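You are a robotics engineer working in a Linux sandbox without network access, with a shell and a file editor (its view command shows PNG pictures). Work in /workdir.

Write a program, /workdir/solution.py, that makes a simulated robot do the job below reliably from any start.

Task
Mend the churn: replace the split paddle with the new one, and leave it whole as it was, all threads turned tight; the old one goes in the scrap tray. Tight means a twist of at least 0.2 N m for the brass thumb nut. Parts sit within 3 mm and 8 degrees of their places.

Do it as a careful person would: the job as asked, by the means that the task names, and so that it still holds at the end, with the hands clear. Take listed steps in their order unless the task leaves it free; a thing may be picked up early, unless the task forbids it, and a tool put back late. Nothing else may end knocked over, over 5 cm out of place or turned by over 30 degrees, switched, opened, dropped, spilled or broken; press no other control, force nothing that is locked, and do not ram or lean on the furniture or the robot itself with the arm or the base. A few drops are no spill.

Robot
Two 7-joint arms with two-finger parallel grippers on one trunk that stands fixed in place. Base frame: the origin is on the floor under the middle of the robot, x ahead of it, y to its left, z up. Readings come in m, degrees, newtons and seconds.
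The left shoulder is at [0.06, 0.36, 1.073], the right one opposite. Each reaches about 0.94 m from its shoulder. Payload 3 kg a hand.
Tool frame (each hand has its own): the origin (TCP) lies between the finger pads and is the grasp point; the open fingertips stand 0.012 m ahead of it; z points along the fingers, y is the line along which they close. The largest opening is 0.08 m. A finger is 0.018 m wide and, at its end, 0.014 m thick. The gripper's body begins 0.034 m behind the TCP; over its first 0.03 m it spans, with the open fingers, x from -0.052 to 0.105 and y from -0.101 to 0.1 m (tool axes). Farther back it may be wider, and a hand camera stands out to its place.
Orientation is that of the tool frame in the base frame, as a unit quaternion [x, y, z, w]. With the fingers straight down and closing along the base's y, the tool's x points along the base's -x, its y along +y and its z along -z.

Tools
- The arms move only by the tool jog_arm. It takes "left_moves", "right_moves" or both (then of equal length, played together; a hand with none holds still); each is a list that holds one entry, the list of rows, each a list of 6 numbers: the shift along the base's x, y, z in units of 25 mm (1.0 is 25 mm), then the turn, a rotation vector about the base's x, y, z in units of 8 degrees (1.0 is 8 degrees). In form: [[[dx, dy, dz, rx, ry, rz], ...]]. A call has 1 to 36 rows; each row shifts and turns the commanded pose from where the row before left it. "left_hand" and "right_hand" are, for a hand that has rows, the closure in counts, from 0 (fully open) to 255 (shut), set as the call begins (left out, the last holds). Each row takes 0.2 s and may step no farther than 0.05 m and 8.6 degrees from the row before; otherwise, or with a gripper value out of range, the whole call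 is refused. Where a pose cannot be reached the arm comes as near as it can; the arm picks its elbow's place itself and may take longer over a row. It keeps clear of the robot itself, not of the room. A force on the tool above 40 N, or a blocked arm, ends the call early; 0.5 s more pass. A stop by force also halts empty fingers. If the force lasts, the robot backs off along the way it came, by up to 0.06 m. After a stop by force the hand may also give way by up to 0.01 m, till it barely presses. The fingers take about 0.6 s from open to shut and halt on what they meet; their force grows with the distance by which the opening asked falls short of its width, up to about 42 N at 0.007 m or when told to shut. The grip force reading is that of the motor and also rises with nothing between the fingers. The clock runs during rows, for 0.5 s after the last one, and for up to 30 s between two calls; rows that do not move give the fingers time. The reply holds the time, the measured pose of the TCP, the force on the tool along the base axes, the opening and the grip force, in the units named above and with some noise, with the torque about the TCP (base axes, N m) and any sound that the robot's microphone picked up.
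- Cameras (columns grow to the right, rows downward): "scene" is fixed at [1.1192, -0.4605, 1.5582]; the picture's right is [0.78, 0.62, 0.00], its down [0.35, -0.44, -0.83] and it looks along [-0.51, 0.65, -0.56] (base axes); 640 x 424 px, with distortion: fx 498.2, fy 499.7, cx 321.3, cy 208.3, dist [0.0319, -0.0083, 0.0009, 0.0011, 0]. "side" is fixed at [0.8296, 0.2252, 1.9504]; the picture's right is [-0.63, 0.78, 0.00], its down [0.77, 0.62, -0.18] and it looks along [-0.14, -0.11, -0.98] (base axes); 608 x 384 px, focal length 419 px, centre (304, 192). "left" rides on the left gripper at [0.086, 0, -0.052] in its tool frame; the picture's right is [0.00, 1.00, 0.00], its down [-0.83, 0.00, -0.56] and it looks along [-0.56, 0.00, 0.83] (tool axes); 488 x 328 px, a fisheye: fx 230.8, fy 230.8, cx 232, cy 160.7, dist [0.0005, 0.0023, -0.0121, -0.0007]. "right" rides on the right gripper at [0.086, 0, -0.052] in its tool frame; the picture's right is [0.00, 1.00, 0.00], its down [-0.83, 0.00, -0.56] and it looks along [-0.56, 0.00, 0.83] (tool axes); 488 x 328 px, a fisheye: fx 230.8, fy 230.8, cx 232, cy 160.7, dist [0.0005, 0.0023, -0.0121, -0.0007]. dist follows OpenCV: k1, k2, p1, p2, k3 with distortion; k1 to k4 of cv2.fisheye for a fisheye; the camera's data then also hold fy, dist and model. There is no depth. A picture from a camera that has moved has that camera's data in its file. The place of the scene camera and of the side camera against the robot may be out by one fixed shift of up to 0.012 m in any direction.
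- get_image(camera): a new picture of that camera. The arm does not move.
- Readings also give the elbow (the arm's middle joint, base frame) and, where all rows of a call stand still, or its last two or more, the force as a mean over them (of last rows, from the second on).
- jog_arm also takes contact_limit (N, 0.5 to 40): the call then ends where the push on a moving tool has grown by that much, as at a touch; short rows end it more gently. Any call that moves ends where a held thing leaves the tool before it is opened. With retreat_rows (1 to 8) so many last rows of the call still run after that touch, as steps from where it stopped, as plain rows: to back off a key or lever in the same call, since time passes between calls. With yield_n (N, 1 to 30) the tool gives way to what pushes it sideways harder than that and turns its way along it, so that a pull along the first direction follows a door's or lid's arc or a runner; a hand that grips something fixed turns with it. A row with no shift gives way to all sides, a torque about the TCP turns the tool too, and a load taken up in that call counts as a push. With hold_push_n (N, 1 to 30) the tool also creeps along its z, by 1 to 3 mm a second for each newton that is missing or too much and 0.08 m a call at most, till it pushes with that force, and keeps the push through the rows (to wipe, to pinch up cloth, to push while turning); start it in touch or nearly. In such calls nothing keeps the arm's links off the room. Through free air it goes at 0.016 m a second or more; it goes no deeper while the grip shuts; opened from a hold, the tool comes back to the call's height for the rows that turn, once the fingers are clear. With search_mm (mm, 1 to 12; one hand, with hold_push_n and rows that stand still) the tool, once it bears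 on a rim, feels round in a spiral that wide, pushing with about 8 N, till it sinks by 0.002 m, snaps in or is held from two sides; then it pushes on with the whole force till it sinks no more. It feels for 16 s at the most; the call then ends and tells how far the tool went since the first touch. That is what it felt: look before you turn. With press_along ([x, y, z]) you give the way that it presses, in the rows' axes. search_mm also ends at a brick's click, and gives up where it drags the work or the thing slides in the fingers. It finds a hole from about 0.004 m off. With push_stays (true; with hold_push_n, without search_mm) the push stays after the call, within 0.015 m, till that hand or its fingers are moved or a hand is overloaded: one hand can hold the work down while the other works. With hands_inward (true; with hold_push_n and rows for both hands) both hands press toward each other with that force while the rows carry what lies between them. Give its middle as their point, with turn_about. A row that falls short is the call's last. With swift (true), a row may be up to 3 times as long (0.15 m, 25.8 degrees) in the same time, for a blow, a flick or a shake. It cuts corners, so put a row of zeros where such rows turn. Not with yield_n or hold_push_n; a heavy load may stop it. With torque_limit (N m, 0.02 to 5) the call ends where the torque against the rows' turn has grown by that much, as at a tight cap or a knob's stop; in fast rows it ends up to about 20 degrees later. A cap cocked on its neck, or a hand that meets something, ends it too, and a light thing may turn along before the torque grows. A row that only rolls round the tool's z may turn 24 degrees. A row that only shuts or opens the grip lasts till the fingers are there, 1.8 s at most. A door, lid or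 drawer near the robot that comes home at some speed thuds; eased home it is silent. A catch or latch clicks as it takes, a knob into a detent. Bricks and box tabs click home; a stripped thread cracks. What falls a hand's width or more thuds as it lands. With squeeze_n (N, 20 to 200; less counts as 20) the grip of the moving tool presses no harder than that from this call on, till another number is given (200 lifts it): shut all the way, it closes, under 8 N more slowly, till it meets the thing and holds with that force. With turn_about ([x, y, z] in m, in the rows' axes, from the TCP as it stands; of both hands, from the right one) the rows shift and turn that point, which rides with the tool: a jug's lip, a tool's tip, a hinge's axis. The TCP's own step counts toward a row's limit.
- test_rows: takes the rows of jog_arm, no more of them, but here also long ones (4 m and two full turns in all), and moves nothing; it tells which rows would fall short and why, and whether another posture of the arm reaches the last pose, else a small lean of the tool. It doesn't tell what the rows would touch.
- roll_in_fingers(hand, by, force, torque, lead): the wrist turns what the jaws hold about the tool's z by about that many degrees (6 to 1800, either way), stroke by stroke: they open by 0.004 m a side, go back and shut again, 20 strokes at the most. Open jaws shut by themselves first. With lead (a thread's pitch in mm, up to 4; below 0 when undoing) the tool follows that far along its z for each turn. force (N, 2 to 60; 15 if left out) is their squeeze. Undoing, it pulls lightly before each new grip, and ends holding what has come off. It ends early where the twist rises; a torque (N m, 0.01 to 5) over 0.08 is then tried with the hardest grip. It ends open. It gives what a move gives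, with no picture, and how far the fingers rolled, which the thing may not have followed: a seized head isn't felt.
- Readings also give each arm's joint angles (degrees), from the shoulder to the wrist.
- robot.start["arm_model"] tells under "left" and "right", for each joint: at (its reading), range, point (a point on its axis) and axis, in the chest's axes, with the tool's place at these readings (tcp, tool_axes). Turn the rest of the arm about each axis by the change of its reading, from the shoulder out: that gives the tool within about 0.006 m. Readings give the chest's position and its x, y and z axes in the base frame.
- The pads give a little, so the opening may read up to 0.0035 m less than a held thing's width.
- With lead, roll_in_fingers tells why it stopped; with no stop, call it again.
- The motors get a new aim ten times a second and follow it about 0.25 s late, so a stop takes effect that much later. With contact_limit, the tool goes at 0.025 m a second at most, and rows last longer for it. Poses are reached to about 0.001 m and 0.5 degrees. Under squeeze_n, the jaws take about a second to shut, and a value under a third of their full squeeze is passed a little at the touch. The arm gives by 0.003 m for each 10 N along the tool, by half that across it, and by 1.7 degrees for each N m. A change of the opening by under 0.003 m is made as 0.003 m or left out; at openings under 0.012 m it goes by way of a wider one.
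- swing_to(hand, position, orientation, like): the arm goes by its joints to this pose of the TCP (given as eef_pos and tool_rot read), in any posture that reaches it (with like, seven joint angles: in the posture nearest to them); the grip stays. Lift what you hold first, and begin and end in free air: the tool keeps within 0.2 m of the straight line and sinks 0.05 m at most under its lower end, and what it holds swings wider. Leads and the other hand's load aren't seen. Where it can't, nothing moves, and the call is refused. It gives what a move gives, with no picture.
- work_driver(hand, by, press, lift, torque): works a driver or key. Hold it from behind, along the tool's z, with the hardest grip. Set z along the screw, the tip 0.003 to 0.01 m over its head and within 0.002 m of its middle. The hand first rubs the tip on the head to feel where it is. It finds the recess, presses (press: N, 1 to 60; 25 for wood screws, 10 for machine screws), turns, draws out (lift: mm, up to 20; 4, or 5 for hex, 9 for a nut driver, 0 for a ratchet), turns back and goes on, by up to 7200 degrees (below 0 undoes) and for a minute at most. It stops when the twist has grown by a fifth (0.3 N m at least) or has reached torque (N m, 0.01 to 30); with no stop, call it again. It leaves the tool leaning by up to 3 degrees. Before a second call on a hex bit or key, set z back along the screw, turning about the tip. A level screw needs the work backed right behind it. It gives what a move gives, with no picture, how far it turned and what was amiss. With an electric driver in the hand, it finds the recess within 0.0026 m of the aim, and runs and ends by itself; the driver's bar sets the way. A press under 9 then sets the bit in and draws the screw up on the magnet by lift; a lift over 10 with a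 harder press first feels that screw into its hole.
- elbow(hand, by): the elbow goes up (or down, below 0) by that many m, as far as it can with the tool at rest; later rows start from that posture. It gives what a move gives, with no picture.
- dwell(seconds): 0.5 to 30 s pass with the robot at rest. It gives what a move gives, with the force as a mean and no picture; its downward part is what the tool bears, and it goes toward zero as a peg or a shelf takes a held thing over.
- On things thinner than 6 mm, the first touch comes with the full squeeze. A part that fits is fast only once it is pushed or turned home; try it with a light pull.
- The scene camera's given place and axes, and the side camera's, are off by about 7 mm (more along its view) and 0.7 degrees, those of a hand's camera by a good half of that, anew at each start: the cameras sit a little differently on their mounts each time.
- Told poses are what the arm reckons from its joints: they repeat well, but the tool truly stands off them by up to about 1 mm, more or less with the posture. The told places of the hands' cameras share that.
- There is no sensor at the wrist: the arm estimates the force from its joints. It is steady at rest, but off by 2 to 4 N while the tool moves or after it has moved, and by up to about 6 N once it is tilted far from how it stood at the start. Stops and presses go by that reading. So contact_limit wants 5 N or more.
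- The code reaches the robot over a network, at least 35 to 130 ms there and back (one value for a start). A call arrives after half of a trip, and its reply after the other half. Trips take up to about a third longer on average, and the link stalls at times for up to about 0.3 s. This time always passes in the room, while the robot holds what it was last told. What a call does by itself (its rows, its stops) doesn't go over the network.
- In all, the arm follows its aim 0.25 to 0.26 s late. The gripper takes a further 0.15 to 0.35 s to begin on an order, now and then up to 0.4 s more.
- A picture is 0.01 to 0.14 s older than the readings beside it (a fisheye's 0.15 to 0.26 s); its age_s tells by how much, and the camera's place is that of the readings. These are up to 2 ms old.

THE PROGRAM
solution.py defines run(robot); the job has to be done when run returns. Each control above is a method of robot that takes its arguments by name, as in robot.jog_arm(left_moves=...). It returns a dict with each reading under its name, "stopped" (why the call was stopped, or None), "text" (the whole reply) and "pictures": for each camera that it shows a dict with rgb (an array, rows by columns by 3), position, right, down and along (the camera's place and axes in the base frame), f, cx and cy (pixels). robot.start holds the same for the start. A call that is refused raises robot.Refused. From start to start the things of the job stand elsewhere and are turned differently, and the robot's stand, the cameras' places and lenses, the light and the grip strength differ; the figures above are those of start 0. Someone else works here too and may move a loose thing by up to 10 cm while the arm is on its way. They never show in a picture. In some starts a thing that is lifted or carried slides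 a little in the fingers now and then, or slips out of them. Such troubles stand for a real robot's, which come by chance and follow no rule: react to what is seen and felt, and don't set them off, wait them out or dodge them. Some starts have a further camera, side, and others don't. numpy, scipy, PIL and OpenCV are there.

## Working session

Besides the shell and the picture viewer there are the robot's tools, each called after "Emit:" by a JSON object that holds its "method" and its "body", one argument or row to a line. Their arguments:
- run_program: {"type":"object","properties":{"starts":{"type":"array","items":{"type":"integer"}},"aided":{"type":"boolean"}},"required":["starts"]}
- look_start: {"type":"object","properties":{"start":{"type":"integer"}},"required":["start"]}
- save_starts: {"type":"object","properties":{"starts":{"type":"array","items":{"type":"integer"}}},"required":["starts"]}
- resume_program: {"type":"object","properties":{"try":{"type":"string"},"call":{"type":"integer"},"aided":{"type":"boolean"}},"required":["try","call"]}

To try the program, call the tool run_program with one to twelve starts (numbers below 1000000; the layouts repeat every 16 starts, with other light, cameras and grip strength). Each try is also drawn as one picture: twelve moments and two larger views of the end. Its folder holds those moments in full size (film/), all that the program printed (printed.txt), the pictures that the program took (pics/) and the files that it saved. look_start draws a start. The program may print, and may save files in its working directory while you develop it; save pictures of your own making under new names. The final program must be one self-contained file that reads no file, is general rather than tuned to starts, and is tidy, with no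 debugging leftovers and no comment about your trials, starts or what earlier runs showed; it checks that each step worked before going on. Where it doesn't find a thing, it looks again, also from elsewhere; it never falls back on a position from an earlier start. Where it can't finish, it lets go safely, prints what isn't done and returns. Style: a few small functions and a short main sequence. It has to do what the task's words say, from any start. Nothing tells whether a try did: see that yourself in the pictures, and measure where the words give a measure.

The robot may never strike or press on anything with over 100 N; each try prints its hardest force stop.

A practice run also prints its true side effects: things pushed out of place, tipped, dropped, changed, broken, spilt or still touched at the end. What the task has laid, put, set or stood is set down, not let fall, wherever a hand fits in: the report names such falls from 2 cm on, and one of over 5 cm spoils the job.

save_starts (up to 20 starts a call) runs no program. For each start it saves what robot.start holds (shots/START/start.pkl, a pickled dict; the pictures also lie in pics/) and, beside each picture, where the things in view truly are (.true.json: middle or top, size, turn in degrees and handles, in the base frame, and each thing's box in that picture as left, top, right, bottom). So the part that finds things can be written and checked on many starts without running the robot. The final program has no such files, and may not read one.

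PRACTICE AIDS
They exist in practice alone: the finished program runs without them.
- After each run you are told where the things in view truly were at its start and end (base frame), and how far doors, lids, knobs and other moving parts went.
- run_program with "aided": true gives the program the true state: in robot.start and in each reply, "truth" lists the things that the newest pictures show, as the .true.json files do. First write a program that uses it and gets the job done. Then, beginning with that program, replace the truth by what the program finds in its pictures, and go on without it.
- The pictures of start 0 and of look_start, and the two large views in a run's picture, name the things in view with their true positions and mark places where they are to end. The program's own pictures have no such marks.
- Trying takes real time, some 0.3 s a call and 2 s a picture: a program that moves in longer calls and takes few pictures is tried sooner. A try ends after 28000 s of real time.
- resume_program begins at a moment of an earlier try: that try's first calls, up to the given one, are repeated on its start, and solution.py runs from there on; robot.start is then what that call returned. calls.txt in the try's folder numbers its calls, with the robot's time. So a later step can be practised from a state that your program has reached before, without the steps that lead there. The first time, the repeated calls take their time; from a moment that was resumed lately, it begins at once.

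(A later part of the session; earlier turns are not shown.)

```bash
cd /workdir; cat src/c_vision.py
```

```text
# ---------------------------------------------------------------- seeing

MOUNT = pose((0.086, 0, -0.0523), pitch=-34.25) @ pose(yaw=90)   # a hand camera in its tool's frame
SIGHT_STEPS = np.r_[0.8, 1.6, 3:130:2.5][:, None] * MM   # from a point toward the camera
CELL = 0.004                                             # of the bench's top view
HAND_STEPS = np.r_[55:120:5][:, None] * MM               # from the camera toward a point
SURE = 0.54                                              # the share of a thing's edges that has to show


class View:
    """A hand camera's picture, with the pose and the opening of its hand and the bench's colour in that camera."""

    def __init__(self, picture, tool, opening, mount, wood):
        self.lens, self.tool, self.hand, self.mount, self.wood = picture, tool, hand_shape(opening), mount, wood
        self.image = cv2.GaussianBlur(picture["rgb"].astype(np.float32), (0, 0), 0.6)
        self.edge_maps = {}

    @property
    def camera(self):
        return self.tool @ self.mount

    def pixels(self, points):
        """Where points that are given in the camera's frame show in the picture."""
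        x, y, z = np.moveaxis(points, -1, 0)
        off = np.hypot(x, y) + 1e-9
        angle = np.minimum(np.arctan2(off, z), 1.3)
        scale = angle * np.polyval(np.r_[self.lens["dist"][::-1], 1], angle * angle) / off
        return np.stack([self.lens["cx"] + self.lens["f"] * x * scale,
                         self.lens["cy"] + self.lens["fy"] * y * scale], -1)

    def shows(self, pixels):
        u, v = np.moveaxis(pixels, -1, 0)
        rows, columns = self.image.shape[:2]
        return ((u > 2) & (u < columns - 3) & (v > 2) & (v < rows - 3)
                & (np.hypot(u - self.lens["cx"], v - self.lens["cy"]) < 1.02 * self.lens["f"]))

    def sample(self, pixels):
        return cv2.remap(self.image, pixels.astype(np.float32), None, cv2.INTER_CUBIC,
                         borderMode=cv2.BORDER_REPLICATE)

    def outline(self, edges, in_camera):
        """Each edge point's pixel and the edge's normal there."""
        at = self.pixels(apply(in_camera, edges[:, :3] * MM))
        along = self.pixels(apply(in_camera, (edges[:, :3] + 0.1 * edges[:, 3:]) * MM)) - at
        return at, along[..., ::-1] * [-1, 1] / (norm(along, axis=-1, keepdims=True) + 1e-9)

    def in_sight(self, points, others=()):
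        """Which points show in the picture, hidden neither by the hand nor by the placed shapes."""
        eye = self.camera[:3, 3]
        length = norm(points - eye, axis=-1)[..., None, None]
        way = (points - eye)[..., None, :] / length
        seen = self.shows(self.pixels(apply(inv(self.camera), points)))
        for shape, T, steps in [(self.hand, self.tool, np.minimum(HAND_STEPS, length)),
                                *[(shape, T, np.maximum(length - SIGHT_STEPS, 0.02)) for shape, T in others]]:
            seen &= ~shape.solid(*np.moveaxis(apply(inv(T), eye + way * steps) / MM, -1, 0)).any(axis=-1)
        return seen

    def visible(self, shape, T, others=(), stride=1):
        edges = shape.edges[::stride]
        if shape is self.hand:
            return edges
        return edges[self.in_sight(apply(T, edges[:, :3] * MM), [(shape, T), *others])]

    def edge_map(self, blur):
        """How clear an edge lies near each pixel, for twelve directions of its normal."""
        if 0 not in self.edge_maps:
            level = np.log(self.image + 25)
            gx, gy = (cv2.Sobel(level, -1, *order, scale=1 / 8) for order in ((1, 0), (0, 1)))
            xx, xy, yy = (gx * gx).sum(2), (gx * gy).sum(2), (gy * gy).sum(2)
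            slopes = [np.sqrt(np.abs(np.cos(a) ** 2 * xx + np.sin(2 * a) * xy + np.sin(a) ** 2 * yy))
                      for a in np.arange(12, dtype=np.float32) * np.float32(np.pi / 12)]
            clear = [np.maximum(slopes[i] - 1.7 * slopes[i - 6], 0) for i in range(12)]
            self.edge_maps[0] = np.array([c / (c + 0.04) for c in clear])
        if blur not in self.edge_maps:
            self.edge_maps[blur] = np.array([cv2.GaussianBlur(m, (0, 0), blur) for m in self.edge_maps[0]])
        return self.edge_maps[blur]

    def blur(self, T, size):
        """The blur of the edge map that goes with a size (mm) at this pose."""
        return float(np.clip(round(size * MM * self.lens["f"] / norm((T - self.camera)[:3, 3])), 0.7, 4))

    def rate(self, edges, poses, blur):
        """How well the edge points lie on the picture's edges, for each of many poses."""
        at, normal = self.outline(edges, inv(self.camera) @ poses)
        seen = self.shows(at)
        u, v = np.moveaxis(np.rint(at * seen[..., None]).astype(int), -1, 0)
        way = np.rint(np.arctan2(normal[..., 1], normal[..., 0]) * 12 / np.pi).astype(int) % 12
        return (self.edge_map(blur)[way, v, u] * seen - 0.1).sum(-1) / np.sqrt(len(edges) + 10)

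    def snap(self, edges, in_camera, reach):
        """The picture's edge within reach (pixels) of each edge point: its pixel, normal and weight."""
        at, normal = self.outline(edges, in_camera)
        offsets = np.arange(-reach - 1, reach + 1.1, 0.5)
        across = at[:, None] + normal[:, None] * offsets[:, None]
        profile = np.mean([self.sample(across + side * (normal[:, ::-1] * [-1, 1])[:, None])
                           for side in (-1, 0, 1)], axis=0)
        slope = norm(profile[:, 2:] - profile[:, :-2], axis=2)
        before, peak, after = slope[:, :-2], slope[:, 1:-1], slope[:, 2:]
        weight = np.where((peak > before) & (peak >= after) & (peak > 4), peak / (peak + 12), 0)
        exact = offsets[2:-2] + 0.25 * np.clip((before - after) / np.minimum(before - 2 * peak + after, -1e-6), -1, 1)
        best = np.arange(len(at)), (weight * np.exp(-1.4 * (exact / reach) ** 2)).argmax(axis=1)
        return at + normal * exact[best][:, None], normal, weight[best] * self.shows(at)

    def colour(self, points):
        """The log colour at rows of points, counted from the wood's colour."""
        return np.log(np.maximum(self.sample(self.pixels(apply(inv(self.camera), points))), 0) + 8) - self.wood

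    def bringing_out(self, cue):
        """The same view with the outline of one colour added, and all that is far from this colour blurred away."""
        tint = np.clip(cue(np.log(self.image + 8) - self.wood) / 0.12, 0, 1).astype(np.float32)
        tint = cv2.morphologyEx(tint, cv2.MORPH_OPEN, np.ones((3, 3)))
        near = cv2.GaussianBlur(cv2.dilate(tint, np.ones((9, 9))), (0, 0), 2)[..., None]
        view = copy(self)
        view.image = np.dstack([near * self.image + (1 - near) * cv2.GaussianBlur(self.image, (0, 0), 8),
                                30 * cv2.GaussianBlur(tint, (0, 0), 0.8)])
        view.edge_maps = {}
        return view

    def top_view(self, area, height, others, floors=()):
        """An area at a height over the bench or floors: each cell's place and colour, and whether it shows well."""
        x, y = np.meshgrid(np.arange(*area[0], CELL), np.arange(*area[1], CELL), indexing="ij")
        places = np.dstack([x, y, np.full_like(x, TABLE_Z)])
        places[..., 2] += ground(places, floors) + height
        sight = self.camera[:3, 3] - places
        seen = self.in_sight(places) & (sight[..., 2] > 0.38 * norm(sight, axis=-1))
        near = clearance(places, others) < 0.15
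        seen[near] &= self.in_sight(places[near], others)
        return places, self.colour(places), seen


def search(view, shape, guesses, span, others=(), pivot=pose()):
    """The best pose within span (mm and degrees, at the pivot) of any of the guesses, from coarse to fine."""
    dice, span = np.random.default_rng(0), np.array(span, float)
    for keep in (4, 2, 1):
        found = []
        for guess in guesses:
            edges = view.visible(shape, guess, others, stride=len(shape.edges) // 250 + 1)
            trials = guess @ pivot @ nudge(dice.uniform(-1, 1, (500, 6)) * span) @ inv(pivot)
            marks = view.rate(edges, trials, view.blur(guess, 0.07 * span[:3].max()))
            found.append((marks.max(), trials[marks.argmax()]))
        guesses = [T for _, T in sorted(found, key=lambda pair: -pair[0])[:keep]]
        span = span * 0.33
    return guesses[0]


def adjust(sightings, in_camera, doubt):
    """Least squares on edges: the numbers x for which in_camera(x) lays each sighting on its picture.

    A sighting is a view with edge points; doubt is how far each number may plausibly be from zero.
    Also gives the share of the edge points that the pictures bear out.
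    """
    doubt = np.array(doubt, float)
    free = np.flatnonzero(doubt)
    x = np.zeros(len(doubt))
    for reach in (4, 3, 2, 1.5, 1.5):
        snaps = [view.snap(edges, T, reach) for (view, edges), T in zip(sightings, in_camera(x))]
        target, normal, weight = (np.concatenate(part) for part in zip(*snaps))

        def misses(numbers):
            at = [view.pixels(apply(T, edges[:, :3] * MM)) for (view, edges), T in zip(sightings, in_camera(numbers))]
            return ((np.concatenate(at) - target) * normal).sum(axis=1)

        miss = misses(x)
        slope = np.stack([misses(x + 0.001 * step) - miss for step in np.diag(doubt)[free]], axis=1) / 0.001
        step = np.zeros(len(free))
        for _ in range(6):
            trust = weight / (1 + ((miss + slope @ step) / (0.3 * reach)) ** 2)
            step = -np.linalg.solve(slope.T @ (slope * trust[:, None]) + np.eye(len(free)),
                                    slope.T @ (trust * miss) + x[free] / doubt[free])
        x[free] += step * doubt[free]
    return x, np.mean((weight > 0.35) & (abs(misses(x)) < 0.8))


def refine(view, shape, T, doubt, others=(), pivot=pose()):
    """A shape's exact pose near T, and the share of its edges that the picture bears out."""
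    edges = view.visible(shape, T, others)
    if len(edges) < 25:
        return T, 0.0
    x, support = adjust([(view, edges)], lambda x: [inv(view.camera) @ T @ pivot @ nudge(x) @ inv(pivot)], doubt)
    return T @ pivot @ nudge(x) @ inv(pivot), support


def mount_from_fingers(view):
    """How the camera truly sits on the hand, from where the finger pads show."""
    starts = [view.tool @ nudge([x, y, z, 0, 0, 0]) for x in (-12, 0, 12) for y in (-12, 0, 12) for z in (-12, 0, 12)]
    seeming = search(view, view.hand, starts, (7, 7, 7, 0, 0, 0))
    rough = inv(seeming) @ view.camera
    x, support = adjust([(view, view.hand.edges)], lambda x: [inv(rough @ nudge(x))], (4, 4, 4, 0.3, 0.3, 0.3))
    return rough @ nudge(x), support


def wood_colour(view):
    """The log colour of the bench, of which the picture has to show much."""
    _, colour, seen = view.top_view(MID_BENCH, 0, ())
    return view.wood + np.percentile(colour[seen], 60, axis=0)


# The colour cues take a log colour relative to the bench's wood.
def darkness(c):
    return np.clip(-c[..., 1] - 0.4, 0, 0.6) * (c[..., 2] - c[..., 0] < 0.7)


def weathered(c):
    return np.clip(-c[..., 1] - 0.42, 0, 0.25) * (abs(c[..., 2] - c[..., 0] - 0.18) < 0.18)


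def orange(c):
    return np.clip(c[..., 0] - c[..., 2] - 0.15, 0, 0.4) * (c[..., 0] > c[..., 1] + 0.06)


def brassy(c):
    return np.clip(c[..., 1] - c[..., 2] - np.maximum(c[..., 0] - c[..., 1], 0.15), 0, 0.5)


def blue(c):
    return np.clip(c[..., 2] - c[..., 0] - 0.2, 0, 0.5)


class Thing:
    """Something on the bench: how it looks, how it is held, and where it was last seen.

    The cue, height and radius describe its patch of colour. Yaws are the turns worth trying while it stands;
    once it has fallen it may also lie in one of the rests, or lean on something in one of the leans.
    """

    def __init__(self, name, shape, cue, height, radius, yaws, rests=(), leans=(), grips=(), seat=None):
        self.name, self.shape, self.grips, self.seat = name, shape, grips, seat
        self.cue, self.height, self.radius = cue, height, radius
        self.stands = [pose(yaw=yaw) for yaw in yaws]
        self.rests, self.leans = ([standing(shape, T) for T in poses] for poses in (rests, leans))
        self.area, self.place, self.fallen = WORKSPACE, None, False


def candidates(view, lines, thing, others):
    """The likeliest poses on the bench: where the thing's colour stands out and its edges fit best."""
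    places, colour, seen = view.top_view(thing.area, thing.height, others, others * thing.fallen)
    cue = (thing.cue(colour) * seen).astype(np.float32)
    patch, surround = (cv2.GaussianBlur(cue, (0, 0), width * thing.radius / CELL) for width in (0.5, 2))
    stride = int(thing.radius / 0.03) + 1
    places, cue = places[::stride, ::stride].reshape(-1, 3), (patch - surround)[::stride, ::stride].ravel()
    cue[clearance(places, others) < 0.007] = 0
    places = places[np.argsort(-cue)[:min(np.sum(cue > max(0.015, 0.2 * cue.max())), 250 if thing.fallen else 900)]]
    cramped = places[clearance(places, others) < 1.3 * thing.radius]
    fits = []
    for stances, spots in [(thing.stands, places), (thing.rests * thing.fallen, places), (thing.leans * thing.fallen, cramped)]:
        for stance in stances if len(spots) else ():
            poses = np.array([stance] * len(spots))
            poses[:, :3, 3] += spots - (0, 0, thing.height)
            edges = view.visible(thing.shape, poses[0], (), len(thing.shape.edges) // 320 + 1)
            fits += zip(lines.rate(edges, poses, view.blur(poses[0], 2.5)), poses)
    best = []
    for _, T in sorted(fits, key=lambda fit: -fit[0])[:3000]:
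        if len(best) < 4 + 6 * thing.fallen and not any(
                norm((T - other)[:3, 3]) < 0.4 * thing.radius and T[:3, 2] @ other[:3, 2] > 0.9 for other in best):
            best.append(T)
    return best


def find(view, thing, others):
    """The pose of a thing, where it was or anywhere else on the bench, and how well the picture bears it out."""
    def inside(T, edges):
        return apply(T, 0.75 * edges[None, :, :3] * MM + 0.25 * middle(thing.shape))

    lines = view.bringing_out(thing.cue) if thing.fallen else view
    known = find_near(lines, thing, thing.place, others) if thing.place is not None else (None, 0)
    if known[1] > SURE + 0.1 and not thing.fallen:
        return known
    fits = [find_near(lines, thing, T, others) for T in candidates(view, lines, thing, others)]
    fits = [fit for fit in fits if np.mean(clearance(inside(fit[0], thing.shape.edges), others) == 0) < 0.1]
    best, top_mark = (None, 0), 0
    for fit in (fit for fit in [known, *fits] if fit[1] >= SURE):
        edges = view.visible(thing.shape, fit[0], others)
        mark = lines.rate(edges, fit[0], 0) * (1.05 if fit is known else 1)
        if mark > top_mark and thing.cue(view.colour(inside(fit[0], edges))).mean() > 0.07:
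            best, top_mark = fit, mark
    return best


def find_near(view, thing, guess, others):
    """As find, for a thing that lies close to the guess; a fallen one may lean on what it touches."""
    def fit(T, span, doubt):
        pivot = inv(T) @ pose(apply(T, middle(thing.shape))[0], heading(T))
        free = np.array([1, 1, 1, thing.shape is not NUT, 1, thing.shape is not NUT or abs(T[2, 2]) < 0.98])
        rough = search(view, thing.shape, [T] * 2, span * free, others, pivot)
        return refine(view, thing.shape, rough, doubt * free, others, pivot)

    resting = fit(guess, (12, 12, 1, 0, 0, 10), (3, 3, 1, 0, 0, 5))
    if not thing.fallen or clearance(apply(resting[0], thing.shape.edges[:, :3] * MM), others).min() > 0.004:
        return resting
    leaning, support = fit(resting[0], (5, 5, 6, 13, 13, 8), (3, 3, 3, 5, 5, 5))
    return max(resting, (leaning, support - 0.06), key=lambda found: found[1])


def find_in_hand(view, thing, grip):
    """As find, for a held thing, which may have slid or tipped between the pads."""
    def fit(T):
        for _ in range(2):
            T, support = refine(view, thing.shape, T, (2, 0.4, 2, 0.5, 3, 2), pivot=grip)
        return T, support

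    as_gripped = fit(view.tool @ inv(grip))
    if as_gripped[1] > 0.72:
        return as_gripped
    tipped = [view.tool @ nudge((0, 0, 0, 0, tip, 0)) @ inv(grip) for tip in range(-30, 31, 6)]
    slid = [fit(search(view, thing.shape, [T], (9, 0.5, 9, 0.5, 3, 4), pivot=grip)) for T in tipped]
    return max([as_gripped, *[(T, support - 0.03) for T, support in slid]], key=lambda found: found[1])


def bare_wood(view, area, others):
    """The places on the bench, and how much bare wood lies around each."""
    places, colour, seen = view.top_view(area, 0, others)
    colour = cv2.GaussianBlur(colour, (0, 0), 1)
    plain = (np.ptp(colour, axis=2) < 0.22) & (np.hypot(*np.gradient(colour[..., 1])) < 0.045)
    bare = cv2.distanceTransform(np.pad(seen & plain, 1).astype(np.uint8), cv2.DIST_L2, 5)
    return places, bare[1:-1, 1:-1] * CELL
```

```bash
cd /workdir; cat src/d_arm.py
```

```text
# ---------------------------------------------------------------- the arms

TRAVEL_Z = TABLE_Z + 0.22    # of an empty hand's TCP
CLEAR_Z = TABLE_Z + 0.175    # of a load's lowest point: just over the spindle
WRIST_REACH = 0.719          # from the shoulder
TWIST = 147                  # how far the last joint may turn to either side of its middle


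def lattice(xs, ys, zs):
    return np.stack(np.meshgrid(xs, ys, zs), -1).reshape(-1, 3) * MM


PALM = np.vstack([lattice((-28, -14, 0, 14, 28), np.linspace(-100, 100, 17), [-34]),
                  lattice((-28, 28), np.linspace(-100, 100, 17), (-50, -66, -82, -105)),
                  lattice((-52, -40), (-25, -12, 0, 12, 25), (-43, -58, -73, -90, -110)),
                  lattice((42, 56, 70, 84, 97), (-25, -12, 0, 12, 25), [-47]),
                  lattice((56, 80, 105), (-25, 0, 25), (-62, -80))])


def fingers(opening):
    gap = opening / MM / 2
    left = np.vstack([lattice((-9, 0, 9), gap + np.array([0, 7, 14]), (12, 4, -5)),
                      lattice((-9, 9), gap + np.array([4, 13, 22]), [-15]), lattice((-9, 9), gap + np.array([9, 29]), [-25])])
    return np.vstack([left, left * (1, -1, 1)])


def headroom(points, placed=()):
    """The least gap between the points and the bench or the placed shapes."""
    height = points[..., 2].min() - TABLE_Z
    return min(height, clearance(points, placed).min()) if height > 0 else height


def hand_room(T, opening, placed=()):
    """The same for the hand in one or many poses; the fingers need but a third of the palm's gap."""
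    return min(3 * headroom(apply(T, fingers(opening)), placed), headroom(apply(T, PALM), placed))


class Arm:
    """One arm with its last readings, the pose it was last told (aim) and its newest picture."""

    def __init__(self, robot, side):
        self.robot, self.side, self.sign = robot, side, 1 if side == "left" else -1
        self.shoulder = np.add(robot.start["chest position"], robot.start["arm_model"][side]["point"][1])
        self.rest = pose((0.42, 0.42 * self.sign, 1.25)) @ DOWN
        self.mount, self.wood, self.load = MOUNT, 0, None
        self.read(robot.start)
        self.aim = self.tool
        self.view = View(robot.start["pictures"][side], self.tool, self.opening, self.mount, self.wood)

    def read(self, reply):
        self.tool = pose(reply[self.side + "_eef_pos"])
        self.tool[:3, :3] = Rotation.from_quat(reply[self.side + "_tool_rot"]).as_matrix()
        self.opening, self.stopped = reply[self.side + "_gripper_width"], reply["stopped"]
        self.twist = reply[self.side + "_ft_torque"][2]
        if self.load and self.is_empty(reply) and self.is_empty(self.robot.dwell(seconds=0.5)):
            thing, self.load, self.aim = self.load, None, self.tool
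            raise Slipped(f"the {thing.name} slipped out of the fingers")

    def is_empty(self, reply):
        return reply[self.side + "_gripper_force"] < 5 or reply[self.side + "_gripper_width"] < 0.003

    def look(self):
        picture = self.robot.get_image(camera=self.side)["pictures"][self.side]
        self.view = View(picture, self.tool, self.opening, self.mount, self.wood)
        return self.view

    def middle_yaw(self, T):
        """The hand's yaw at this place with the last joint in the middle of its range."""
        x, y, _ = T[:3, 3] - self.shoulder
        return np.degrees(np.arctan2(y, x)) - 45 * self.sign

    def numbers(self, T):
        """Place, yaw, pitch and roll of a hand that points down; the yaw is counted from the middle yaw."""
        R, middle = (T @ DOWN)[:3, :3], self.middle_yaw(T)
        yaw, pitch, roll = np.degrees(np.arctan2([R[1, 0], -R[2, 0], R[2, 1]], [R[0, 0], norm(R[2, 1:]), R[2, 2]]))
        return np.r_[T[:3, 3], middle + (yaw - middle + 180) % 360 - 180, pitch, roll]

    def wrist(self, T):
        flange = T[:3, 3] - 0.207 * T[:3, 2]
        back = np.cross(T[:3, 2], np.cross(self.shoulder - flange, T[:3, 2]))
        return flange + 0.088 * back / norm(back)

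    def spare_reach(self, T):
        return WRIST_REACH - norm(self.wrist(T) - self.shoulder)

    def within_reach(self, T):
        """The pose, drawn toward the shoulder as far as it has to be."""
        for _ in range(3):
            way = (self.shoulder - T[:3, 3]) * (1, 1, 0)
            T = pose(way / norm(way) * max(0.008 - self.spare_reach(T), 0)) @ T
        return T

    def above(self, T):
        """The pose from which the hand travels; a load is lifted no higher than it has to be."""
        rise = TRAVEL_Z - T[2, 3]
        if self.load:
            points = np.vstack([PALM, apply(inv(self.held.pose), self.load.shape.edges[:, :3] * MM)])
            rise = CLEAR_Z - apply(T, points)[:, 2].min()
        return self.within_reach(raised(T, max(rise, 0)))

    def can_work(self, T, opening, lift, placed, margin):
        """Whether the hand can come down to this pose with a margin, the last stretch (lift) straight."""
        if T[2, 2] > -0.33 or hand_room(T, opening) <= margin:
            return False
        top, twist = raised(T, lift), abs(self.numbers(T)[3] - self.middle_yaw(T))
        if min(self.spare_reach(T), self.spare_reach(top), (TWIST + 12 - twist) * MM) < margin:
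            return False
        wrist = self.wrist(T)
        limb = np.vstack([np.linspace(T[:3, 3] - 0.16 * T[:3, 2], wrist, 4),
                          np.linspace(wrist, wrist + 0.3 * (self.shoulder - wrist), 8)])
        if min(headroom(limb, placed) - 0.06, hand_room(T, opening, placed)) <= margin:
            return False
        way = self.path(T, top, 0.012) + self.path(top, self.above(top), 0.012)
        return hand_room(np.array(way), opening, placed) > margin

    def path(self, A, B, step):
        a, b = self.numbers(A), self.numbers(B)
        count = int(np.ceil(max(norm(b[:3] - a[:3]) / step, norm(b[3:] - a[3:]) / 7.5, 1e-6)))
        return [pose(x[:3], *x[3:]) @ DOWN for x in np.linspace(a, b, count + 1)[1:]]

    def follow(self, path, opening=None, **options):
        """Plays a path of poses; False if the arm was stopped on the way."""
        if opening is not None:
            options[self.side + "_hand"] = round(255 * (1 - opening / 0.08))
        for first in range(0, len(path), 36):
            steps = [self.aim, *path[first:first + 36]]
            rows = [np.r_[(B - A)[:3, 3] / 0.025, turn_between(A, B) / 8].tolist() for A, B in zip(steps, steps[1:])]
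            self.aim = steps[-1]
            self.read(self.robot.jog_arm(**{self.side + "_moves": [rows]}, **options))
            if self.stopped or "hold_push_n" in options or not close(self.aim, self.tool, 0.007, 4):
                self.aim = self.tool
            if self.stopped:
                return False
        return True

    def travel(self, goal, opening=None):
        """Goes to the goal, by way of the travel height unless it is near."""
        for _ in range(3):
            path, near = [], close(self.aim, goal, 0.03, 15)
            if not near:
                start, end = self.above(self.aim), self.above(goal)
                path = self.path(self.aim, start, 0.035) + [self.above(T) for T in self.path(start, end, 0.035)]
            path += self.path((path or [self.aim])[-1], goal, 0.03) + [goal]
            if self.follow(path, opening) and close(self.tool, goal, 0.005, 3):
                return
            self.aim = self.tool
        raise Trouble(f"the {self.side} arm does not get to its place")

    def settle(self, goal, tolerance):
        """Goes to a goal nearby and takes out what the arm falls short by."""
        if not close(self.aim, goal, 0.3 * MM, 0.2):
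            self.follow(self.path(self.aim, goal, 0.02))
        for _ in range(3):
            if close(self.tool, goal, tolerance, 0.8):
                return
            aim = self.numbers(self.aim) + 0.7 * (self.numbers(goal) - self.numbers(self.tool))
            self.follow(self.path(self.aim, pose(aim[:3], *aim[3:]) @ DOWN, 0.02))

    def feel(self, rise, force):
        """Goes straight up (or down) till something resists; False if it does."""
        return self.follow(self.path(self.aim, raised(self.aim, rise), 0.005), contact_limit=force)

    def lower(self, height, slack):
        """Feels its way down to a height of the TCP; whether it came within slack of it."""
        for _ in range(2):
            self.feel(height - self.tool[2, 3], 8)
            if self.tool[2, 3] < height + slack:
                return True
        return False

    def lift(self, rise):
        self.follow(self.path(self.aim, raised(self.aim, rise), 0.02))

    def roll(self, angle, rise=0.0, **options):
        """Turns the hand about the upright through its TCP; False if it was stopped."""
        shares = np.linspace(0, 1, int(abs(angle) // 23) + 2)[1:]
        place = self.aim[:3, 3]
        return self.follow([pose(place + (0, 0, rise * s), angle * s) @ pose(-place) @ self.aim for s in shares],
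                           **options)

    def grip(self, width):
        """Shuts the fingers; whether they have met something of this width."""
        self.follow([self.aim], opening=0)
        return abs(self.opening - width) < 0.0035

    def carry(self, thing, grip):
        """Takes the gripped thing as its load, and eases the jaws so that they cannot snap it away if it slips."""
        self.load, self.held = thing, grip
        if self.opening > 0.015:
            self.follow([self.aim], self.opening - 0.0016)

    def release(self, opening):
        self.load = None
        for _ in range(3):
            self.follow([self.aim], opening)
            if self.opening > opening - 0.004:
                return
        raise Trouble(f"the {self.side} hand does not open")
```

```bash
cd /workdir; cat src/e_job.py
```

```text
# ---------------------------------------------------------------- the workplace

HOVER = 0.05          # the hand looks at a thing from this far above its grip
SPINDLE_LIFT = 0.07   # draws a paddle clear of the spindle
GAPE = 0.054          # the opening with which the hand comes down
MARGINS = (0.009, 0.003)   # in reach and room: the one preferred, and the least
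NUT_GRIP, NUT_WIDTH = pose((0, 0, 0.016)), 0.0272
LOOKOUTS = [("left", 0.52, 0.15), ("left", 0.55, -0.08), ("left", 0.52, 0.42), ("left", 0.68, 0.2),
            ("right", 0.52, -0.25), ("right", 0.68, -0.15)]

# Where a thing may be put: places in the frame of what it goes onto (None for the bench), the best first; the step
# of the turns that will do; how far it comes straight down; how much too high it may come to rest;
# and its tilt (None for as it lay).
Target = namedtuple("Target", "onto places step lift slack tilt", defaults=[0])

# The hand's pose in a thing's frame, the width between the pads, and how awkward the grip is.
Grip = namedtuple("Grip", "pose width mark")


def grips(holds, width, yaws, mark=0):
    """The grips at these poses of the pads, turned about the thing's axis and with the camera on either side."""
    return [Grip(pose(yaw=yaw) @ hold @ pose(yaw=flip) @ DOWN, width, mark + flip / 15)
            for hold in holds for flip in (0, 180) for yaw in yaws]


def nut_hold(lean):
    """The pads on the knurl, with the fingertips just off the bench whichever way up the nut lies."""
    return pose((-0.005 * np.sin(np.radians(lean)), 0, np.interp(lean, (0, 20, 90, 100), (16, 17.5, 17, 1.5)) * MM),
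                pitch=-lean)


# A paddle is best held across the corners of its hub; else by its two ends, by a vane, or across the tips of two.
PADDLE_GRIPS = (grips([pose((0, 0, 0.035), pitch=-lean) for lean in range(0, 22, 7)], 0.0368, range(45, 360, 90))
                + grips([pose((-0.014, 0, 0.022), pitch=-90) @ pose(yaw=90)], 0.044, range(0, 360, 15), 50)
                + grips([pose((-0.031, 0, 0.032), pitch=-lean) for lean in range(-21, 92, 7)], 0.006, range(0, 360, 90), 100)
                + grips([pose((-0.027, 0, 0.03), pitch=-lean) for lean in range(0, 131, 10)], 0.065, range(45, 360, 90), 120))
# The nut is held across its knurl; else by its two faces.
NUT_GRIPS = (grips([nut_hold(lean) for lean in range(0, 171, 10)], NUT_WIDTH, range(0, 360, 30))
             + grips([pose((-0.005, 0, 0.009), pitch=-90) @ pose(yaw=90)], 0.018, range(0, 360, 15), 50))
# How the parts may lie after a fall: by themselves (rests), or propped up (leans).
PADDLE_RESTS = [pose(yaw=yaw, pitch=90) @ pose(yaw=45) for yaw in range(90, 270, 15)]
PADDLE_LEANS = [pose(yaw=yaw, pitch=tip) @ pose(yaw=spin) for yaw, tip, spin in product(range(0, 360, 20), (22, 45, 68), (0, 45))]
NUT_RESTS = [pose(pitch=180)] + [pose(yaw=yaw, pitch=tip) for yaw, tip in product(range(0, 360, 20), (59, 90))]
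NUT_LEANS = [pose(yaw=yaw, pitch=tip) for yaw, tip in product(range(0, 360, 20), (25, 155))]


def gape(grip):
    return max(GAPE, grip.width + 0.015)


def turned(T, step):
    return [T @ pose(yaw=yaw) for yaw in range(0, 360, step)]


class Job:
    """The arms and the things of the job."""

    def __init__(self, robot):
        self.arms = {side: Arm(robot, side) for side in ("left", "right")}
        self.arm = self.arms["left"]
        paddle = 0.025, 0.035, range(0, 90, 15), PADDLE_RESTS, PADDLE_LEANS, PADDLE_GRIPS, PADDLE_SEAT
        self.churn = Thing("churn", CHURN, darkness, 0.06, 0.07, range(0, 360, 20))
        self.tray = Thing("scrap tray", TRAY, blue, 0.012, 0.07, range(0, 180, 15))
        self.old = Thing("split paddle", PADDLE, weathered, *paddle)
        self.new = Thing("new paddle", PADDLE, orange, *paddle)
        self.nut = Thing("thumb nut", NUT, brassy, 0.01, 0.014, [0], NUT_RESTS, NUT_LEANS, NUT_GRIPS, THREAD_START)

    def around(self, thing=None):
        """The shapes and places of all other things that stand somewhere."""
        return [(other.shape, other.place) for other in (self.churn, self.tray, self.old, self.new, self.nut)
                if other is not thing and other.place is not None]

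    def use(self, arm):
        """Gives the bench to this arm; the other one withdraws."""
        for other in self.arms.values():
            if other is not arm and not close(other.aim, other.rest, 0.01, 5):
                other.travel(other.rest)
        self.arm = arm
        return arm


def outlooks(job):
    """The newest picture, and then one from each lookout. A hand that holds something does all the looking."""
    yield job.arm.view
    for side, x, y in LOOKOUTS:
        if side == job.arm.side or not job.arm.load:
            arm = job.use(job.arms[side])
            arm.travel(arm.within_reach(pose((x, y, 1.22)) @ DOWN), None if arm.load else 0.08)
            yield arm.look()


def spot(job, view, thing, refuted=()):
    """Whether the picture shows the thing; its place is brought up to date."""
    place, support = find(view, thing, job.around(thing) + [(thing.shape, T) for T in refuted])
    if support >= SURE:
        thing.place = place
    return support >= SURE


def seek(job, thing, refuted=()):
    """Looks for a thing from everywhere; the second time round it may also have fallen over."""
    for _ in range(2):
        if any(spot(job, view, thing, refuted) for view in outlooks(job)):
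            return
        thing.fallen = True
    raise Trouble(f"the {thing.name} is nowhere to be seen")


def overviews(job, thing):
    """Pictures from over a thing, from three sides."""
    top = pose((*thing.place[:2, 3], TRAVEL_Z))
    arm = job.use(max(job.arms.values(), key=lambda arm: arm.spare_reach(top @ DOWN)))
    for turn in (0, 110, -110):
        arm.travel(arm.within_reach(top @ pose(yaw=arm.middle_yaw(top) + turn) @ DOWN), 0.08)
        yield arm.look()


def confirm(job, thing, views, refuted):
    """Sees that one of the pictures shows the thing; else it is sought anew, but not where it only seemed to be."""
    if not any(spot(job, view, thing, refuted) for view in views):
        seat = job.churn.place @ thing.seat
        if not close(thing.place, seat, 0.015, 360):
            refuted.append(thing.place)
        thing.place = seat
        seek(job, thing, refuted)


def on_churn(thing):
    return thing.place[2, 3] > TABLE_Z + 0.06


def parking(job, thing):
    """Places on bare wood for a thing: first those that are roomy and near the churn."""
    places, bare = job.wood
    room = np.minimum(bare, clearance(places, job.around(thing))) - thing.radius
    marks = 3 * np.minimum(room, 0.045) - norm(places - job.churn.place[:3, 3], axis=-1)
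    best = []
    for place in places[room > 0.025][np.argsort(-marks[room > 0.025])]:
        if all(norm(place - other) > 0.035 for other in best):
            best.append(place)
    return Target(None, [pose(place) for place in best], 30, HOVER, 0.005)


def stopovers(job, thing):
    """Where to set a thing down for a better grip: upright, nearly so, on its side, or at least nearer."""
    target = parking(job, thing)
    return [target._replace(tilt=angle) for angle in (0, 10, 20, 90, 100, None)]


# ---------------------------------------------------------------- carrying

def frame_of(target):
    return target.onto.place if target.onto else pose()


def can_be_righted(job, thing, T):
    """Whether a thing that is laid down so stands, or leaves room for a hand to lean in from where its top points."""
    x, y, _ = T[:3, 2] - (0.1, 0, 0)
    hand = pose((*T[:2, 3], TABLE_Z + 0.02), np.degrees(np.arctan2(-y, -x)), -30) @ DOWN
    return tilt(T) < 45 or any(arm.can_work(hand, 0.08, HOVER, job.around(thing), MARGINS[0]) for arm in job.arms.values())


def stance_for(thing, grip, angle):
    """How a thing stands when it is tipped by this angle in the way that brings the hand upright."""
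    if angle is None:
        return standing(thing.shape, thing.place if tilt(thing.place) > 10 else pose())
    axis = np.cross((0, 0, 1), grip.pose[:3, 2])
    return standing(thing.shape, nudge(np.r_[0, 0, 0, angle * axis / (norm(axis) + 1e-9)]))


def goal_for(job, arm, thing, grip, target, margins):
    """The goal, in the target's frame, that the hand can serve with this grip and the least turning, or None."""
    frame, others, yaw = frame_of(target), job.around(thing), arm.numbers(arm.aim)[3]
    stance = stance_for(thing, grip, target.tilt)
    for margin, place in product(margins, target.places):
        if hand_room(frame @ place @ stance @ grip.pose, gape(grip)) > margin:
            for goal in sorted([T @ stance for T in turned(place, target.step)],
                               key=lambda T: abs(arm.numbers(frame @ T @ grip.pose)[3] - yaw)):
                if (arm.can_work(frame @ goal @ grip.pose, gape(grip), target.lift, others, margin)
                        and (target.onto or can_be_righted(job, thing, frame @ goal))):
                    return goal
    return None


def plan(job, thing, target, failed):
    """The arm, grip and opening to take a thing with: suited to the target, else to a stopover, else None."""
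    def awkwardness(option):
        arm, grip, narrow, margin = option
        hold = thing.place @ grip.pose
        return (grip.mark - tilt(hold) + abs(heading(hold @ DOWN)) / 15 + 10 * (arm.side == "right") + 15 * narrow
                + 25 * (margin < MARGINS[0]) + 200 * sum(np.abs(hold - T).max() < 0.3 for T in failed))

    ranked = sorted(product(job.arms.values(), thing.grips, (False, True), MARGINS), key=awkwardness)
    ranked = ((arm, grip, grip.width + 0.009 if narrow else gape(grip), margin) for arm, grip, narrow, margin in ranked)
    usable = ((arm, grip, opening, margin) for arm, grip, opening, margin in ranked
              if arm.can_work(thing.place @ grip.pose, opening, draw_for(thing), job.around(), margin))
    targets = [target, *stopovers(job, thing)]
    for aim, options in zip(targets, tee(usable, len(targets))):
        for arm, grip, opening, margin in options:
            if goal_for(job, arm, thing, grip, aim, [margin]) is not None:
                return arm, grip, opening
    return None


def draw_for(thing):
    """How far a thing is lifted straight up."""
    return SPINDLE_LIFT if on_churn(thing) else HOVER


def pick(job, thing, target):
    """Takes a thing up; it is looked at once more from just above, since it may have been moved."""
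    refuted, failed, inspected = [], [], pose()
    for _ in range(12):
        choice = plan(job, thing, target, failed)
        if choice is None:
            if close(thing.place, inspected, 0.03, 360):
                raise OutOfReach(f"neither hand gets at the {thing.name}")
            inspected = thing.place
            confirm(job, thing, overviews(job, thing), refuted)
            continue
        arm, grip, opening = choice
        job.use(arm).travel(raised(thing.place @ grip.pose, HOVER), opening)
        confirm(job, thing, [arm.look()], refuted)
        hold = thing.place @ grip.pose
        top = raised(hold, HOVER)
        if not (close(arm.tool, top, 0.012, 8) and arm.can_work(hold, opening, draw_for(thing), job.around(), 0)):
            continue
        arm.settle(top, 1.2 * MM)
        if arm.lower(hold[2, 3], 0.003) and arm.grip(grip.width):
            arm.carry(thing, grip)
            if arm.feel(draw_for(thing), 15):
                return
        failed.append(hold)
        arm.release(opening)
        arm.lift(top[2, 3] - arm.aim[2, 3])
    raise Trouble(f"the {thing.name} cannot be picked up")


def sight(job, target):
    """Looks how the held thing sits in the fingers, and gives the target's frame as the same picture shows it."""
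    arm = job.arm
    carried, support = find_in_hand(arm.look(), arm.load, arm.held.pose)
    if support >= SURE:
        arm.held = arm.held._replace(pose=inv(carried) @ arm.tool)
    arm.load.place = arm.tool @ inv(arm.held.pose)
    if target.onto is job.churn:
        place, support = find_near(arm.view, job.churn, job.churn.place, job.around(job.churn))
        return place if support >= SURE else job.churn.place
    if target.onto:
        seek(job, target.onto)
    return frame_of(target)


def lower_onto(job, target, height):
    """Lowers the held thing till it rests; on the spindle it feels round for the hole if it has to."""
    arm = job.arm
    if arm.lower(height - 0.003, 0.003 + target.slack):
        return True
    if target.onto is job.churn:
        arm.follow([arm.aim] * 2, hold_push_n=7, search_mm=4, press_along=[0, 0, -1])
    return arm.tool[2, 3] < height + target.slack


def put(job, target):
    """Sets the held thing down and lets go; False if the hand cannot serve the target as it holds the thing."""
    arm, thing = job.arm, job.arm.load
    for _ in range(7):
        goal = goal_for(job, arm, thing, arm.held, target, MARGINS)
        if goal is None:
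            return False
        arm.travel(raised(frame_of(target) @ goal @ arm.held.pose, target.lift))
        goal = sight(job, target) @ goal
        hand = goal @ arm.held.pose
        top = raised(hand, target.lift)
        if not (close(arm.tool, top, 0.012, 8) and arm.can_work(hand, gape(arm.held), target.lift, job.around(thing), 0)):
            continue
        arm.settle(top, target.slack / 4)
        if lower_onto(job, target, hand[2, 3]):
            thing.place = goal
            arm.release(gape(arm.held))
            arm.lift(HOVER)
            return True
        arm.feel(top[2, 3] - arm.aim[2, 3], 20)
        if not target.onto:
            target = target._replace(places=[T for T in target.places if not close(T, goal, 0.08, 360)])
    return False


def set_aside(job):
    if not any(put(job, stopover) for stopover in stopovers(job, job.arm.load)):
        raise Trouble(f"the {job.arm.load.name} cannot be set down")


def carry(job, thing, target):
    """Brings a thing to the target and sees that it is there; takes it up again if it is not."""
    for _ in range(8):
        try:
            if not job.arm.load:
                pick(job, thing, target)
            arrived = put(job, target)
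            if not arrived:
                set_aside(job)
        except Slipped as slip:
            print(f"{slip}; looking for it")
            job.arm.release(0.08)
            arrived, thing.place = False, job.churn.place @ thing.seat
        meant, thing.fallen = thing.place, not arrived
        job.arm.look()
        seek(job, thing)
        if arrived and close(thing.place, meant, 0.003 if target.onto is job.churn else 0.015, 360):
            return
    raise Trouble(f"the {thing.name} does not stay in its place")


# ---------------------------------------------------------------- the thumb nut on its stud

STROKE = 2 * TWIST
CLIMB = PITCH * STROKE / 360
TIGHT = 0.27   # N m, with something in hand for the error of the reading


def take_hold(job, way):
    """Grips the nut on its stud, with the wrist wound back for a full stroke (way 1 undoes, -1 tightens)."""
    arm = job.use(job.arms["left"])
    hold = pose(job.nut.place[:3, 3]) @ NUT_GRIP
    yaw = arm.middle_yaw(hold) - way * TWIST
    if not close(arm.aim, hold, 0.07, 360) or tilt(arm.aim) < 178:
        arm.travel(raised(hold, HOVER) @ DOWN, GAPE)
    arm.roll(yaw - arm.numbers(arm.aim)[3])
    hold = hold @ pose(yaw=yaw) @ DOWN
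    if arm.aim[2, 3] > hold[2, 3] + 0.006:
        arm.settle(raised(hold, 0.025), 1.0 * MM)
        arm.lower(hold[2, 3], 0.003)
    arm.settle(hold, 1.2 * MM)
    if not arm.grip(NUT_WIDTH):
        raise Trouble("the fingers do not find the thumb nut on its stud")


def twist_borne(job):
    """Leans on the nut in small steps, and gives the twist that it stood.

    The reading drifts as the arm moves, so the twist is what it loses when the fingers open at rest.
    """
    arm, borne = job.arm, 0.0
    take_hold(job, -1)
    slack = arm.twist
    for _ in range(60):
        arm.roll(-2)
        if arm.twist - slack > TIGHT:
            loaded = arm.twist
            arm.release(0.038)
            slack, borne = arm.twist, loaded - arm.twist
            if borne > TIGHT:
                return borne
            arm.grip(NUT_WIDTH)
    arm.release(0.038)
    return borne


# ---------------------------------------------------------------- the steps

def calibrate(job):
    """Finds how each camera sits on its hand, from where the fingers show, and how it renders the wood."""
    for arm in job.arms.values():
        arm.mount, support = mount_from_fingers(arm.view)
        if support < 0.6:
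            job.use(arm).travel(pose((0.6, 0.25 * arm.sign, 1.15)) @ DOWN)
            arm.mount, support = mount_from_fingers(arm.look())
        arm.view.mount = arm.mount
        arm.view.wood = arm.wood = wood_colour(arm.view)
    job.use(job.arms["left"])


def place_churn(job, place):
    job.churn.place, job.old.place, job.nut.place = place, place @ PADDLE_SEAT, place @ NUT_SEAT
    for thing in (job.tray, job.old, job.new, job.nut):
        thing.area = place[:2, 3:] + BENCH


def measure_churn(job, whole):
    """Looks at the churn closely from two opposite sides, which also trues up the left camera."""
    arm = job.use(job.arms["left"])
    arm.travel(pose(job.nut.place[:3, 3]) @ raised(NUT_GRIP, 0.04) @ DOWN, GAPE)
    views = [arm.look()]
    churn, _ = find_near(arm.view, whole, whole.place, ())
    arm.roll(-170)
    arm.follow([arm.aim])
    views.append(arm.look())
    sightings = [(view, view.visible(whole.shape, churn)) for view in views]
    x, support = adjust(sightings, lambda x: [inv(view.tool @ nudge(x[6:]) @ arm.mount) @ churn @ nudge(x[:6])
                                              for view in views], (2, 2, 1, 0, 0, 1, 0.3, 0.3, 0.3, 0.5, 0.5, 0.5))
    if support >= SURE:
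        arm.mount = nudge(x[6:]) @ arm.mount
        place_churn(job, churn @ nudge(x[:6]))
    return support >= SURE


def survey(job):
    """Finds the churn, bare wood for the nut, the tray and the new paddle."""
    for _ in range(3):
        job.churn.place = job.old.place = job.nut.place = None
        whole = Thing("churn", WHOLE_CHURN, darkness, 0.06, 0.07, range(0, 360, 20))
        seek(job, whole)
        whole.place = max((find_near(job.arm.view, whole, T, ()) for T in turned(whole.place, 90)),
                          key=lambda fit: fit[1])[0]
        place_churn(job, whole.place)
        for view in outlooks(job):
            job.wood = [part[::5, ::5] for part in bare_wood(view, job.nut.area + (0.02, -0.02), job.around())]
            if len(parking(job, job.new).places) > 5:
                break
        seek(job, job.tray)
        seek(job, job.new)
        if measure_churn(job, whole):
            return
    raise Trouble("the churn does not show clearly from close by")


def undo_nut(job):
    """Unscrews the nut stroke by stroke, till a light pull brings it away."""
    arm = job.arms["left"]
    for _ in range(16):
        take_hold(job, 1)
        if arm.roll(STROKE, CLIMB):
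            job.nut.place = raised(job.nut.place, CLIMB)
        if arm.feel(0.02, 8):
            return arm.carry(job.nut, Grip(NUT_GRIP @ DOWN, NUT_WIDTH, 0))
        arm.release(0.038)
    raise Trouble("the thumb nut does not come off")


def park_nut(job):
    """Puts the nut by. One that has fallen where no hand fits waits there till the paddles are out of the way."""
    try:
        carry(job, job.nut, parking(job, job.nut))
    except OutOfReach as why:
        print(f"For now {why}.")


def scrap_old_paddle(job):
    floor = [pose((x, y, 0.005)) for x, y in [(0, 0), (0, 0.015), (0, -0.015), (0.02, 0), (-0.02, 0)]]
    carry(job, job.old, Target(job.tray, floor, 30, HOVER, 0.007, None))


def fit_new_paddle(job):
    if on_churn(job.nut):
        carry(job, job.nut, parking(job, job.nut))
    carry(job, job.new, Target(job.churn, [PADDLE_SEAT], 90, SPINDLE_LIFT, 0.0025))


def seat_nut(job):
    carry(job, job.nut, Target(job.churn, [THREAD_START], 30, 0.02, 0.0025))


def tighten_nut(job):
    """Runs the nut down till the pads slip on it, sees that it is home, and measures the twist."""
    arm, home = job.arms["left"], job.churn.place @ NUT_SEAT
    gap = THREAD_START[2, 3] - NUT_SEAT[2, 3]
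    for _ in range(4):
        for _ in range(int(gap / CLIMB) + 2):
            job.nut.place = raised(home, gap)
            take_hold(job, -1)
            arm.roll(-STROKE, -min(CLIMB, gap))
            arm.release(0.038)
            gap = max(gap - CLIMB, 0)
        twist = twist_borne(job)
        arm.lift(0.03)
        seen, support = find_near(arm.look(), job.nut, home, job.around(job.nut))
        gap = max(seen[2, 3] - home[2, 3], 0) if support >= SURE else 0
        if twist > TIGHT and support >= SURE and close(seen, home, 0.002, 360):
            print(f"The thumb nut is home and stands a twist of {twist:.2f} N m.")
            return
    raise Trouble("the thumb nut does not turn tight")


def withdraw(job):
    """Sets down what is still held, and takes both hands clear."""
    if job.arm.load:
        set_aside(job)
    job.arm.release(GAPE)
    job.arm.lift(0.02)
    job.use(None)


STEPS = (calibrate, survey, undo_nut, park_nut, scrap_old_paddle, fit_new_paddle, seat_nut, tighten_nut)


def run(robot):
    job, left = Job(robot), list(STEPS)
    try:
        while left:
            left[0](job)
            left.pop(0)
        print("The churn is mended.")
    except (Trouble, robot.Refused) as why:
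        print(f"Stopped: {why}. Not done:", ", ".join(step.__name__.replace("_", " ") for step in left))
    try:
        withdraw(job)
    except (Trouble, robot.Refused) as why:
        print(f"The hands are not clear: {why}")
```

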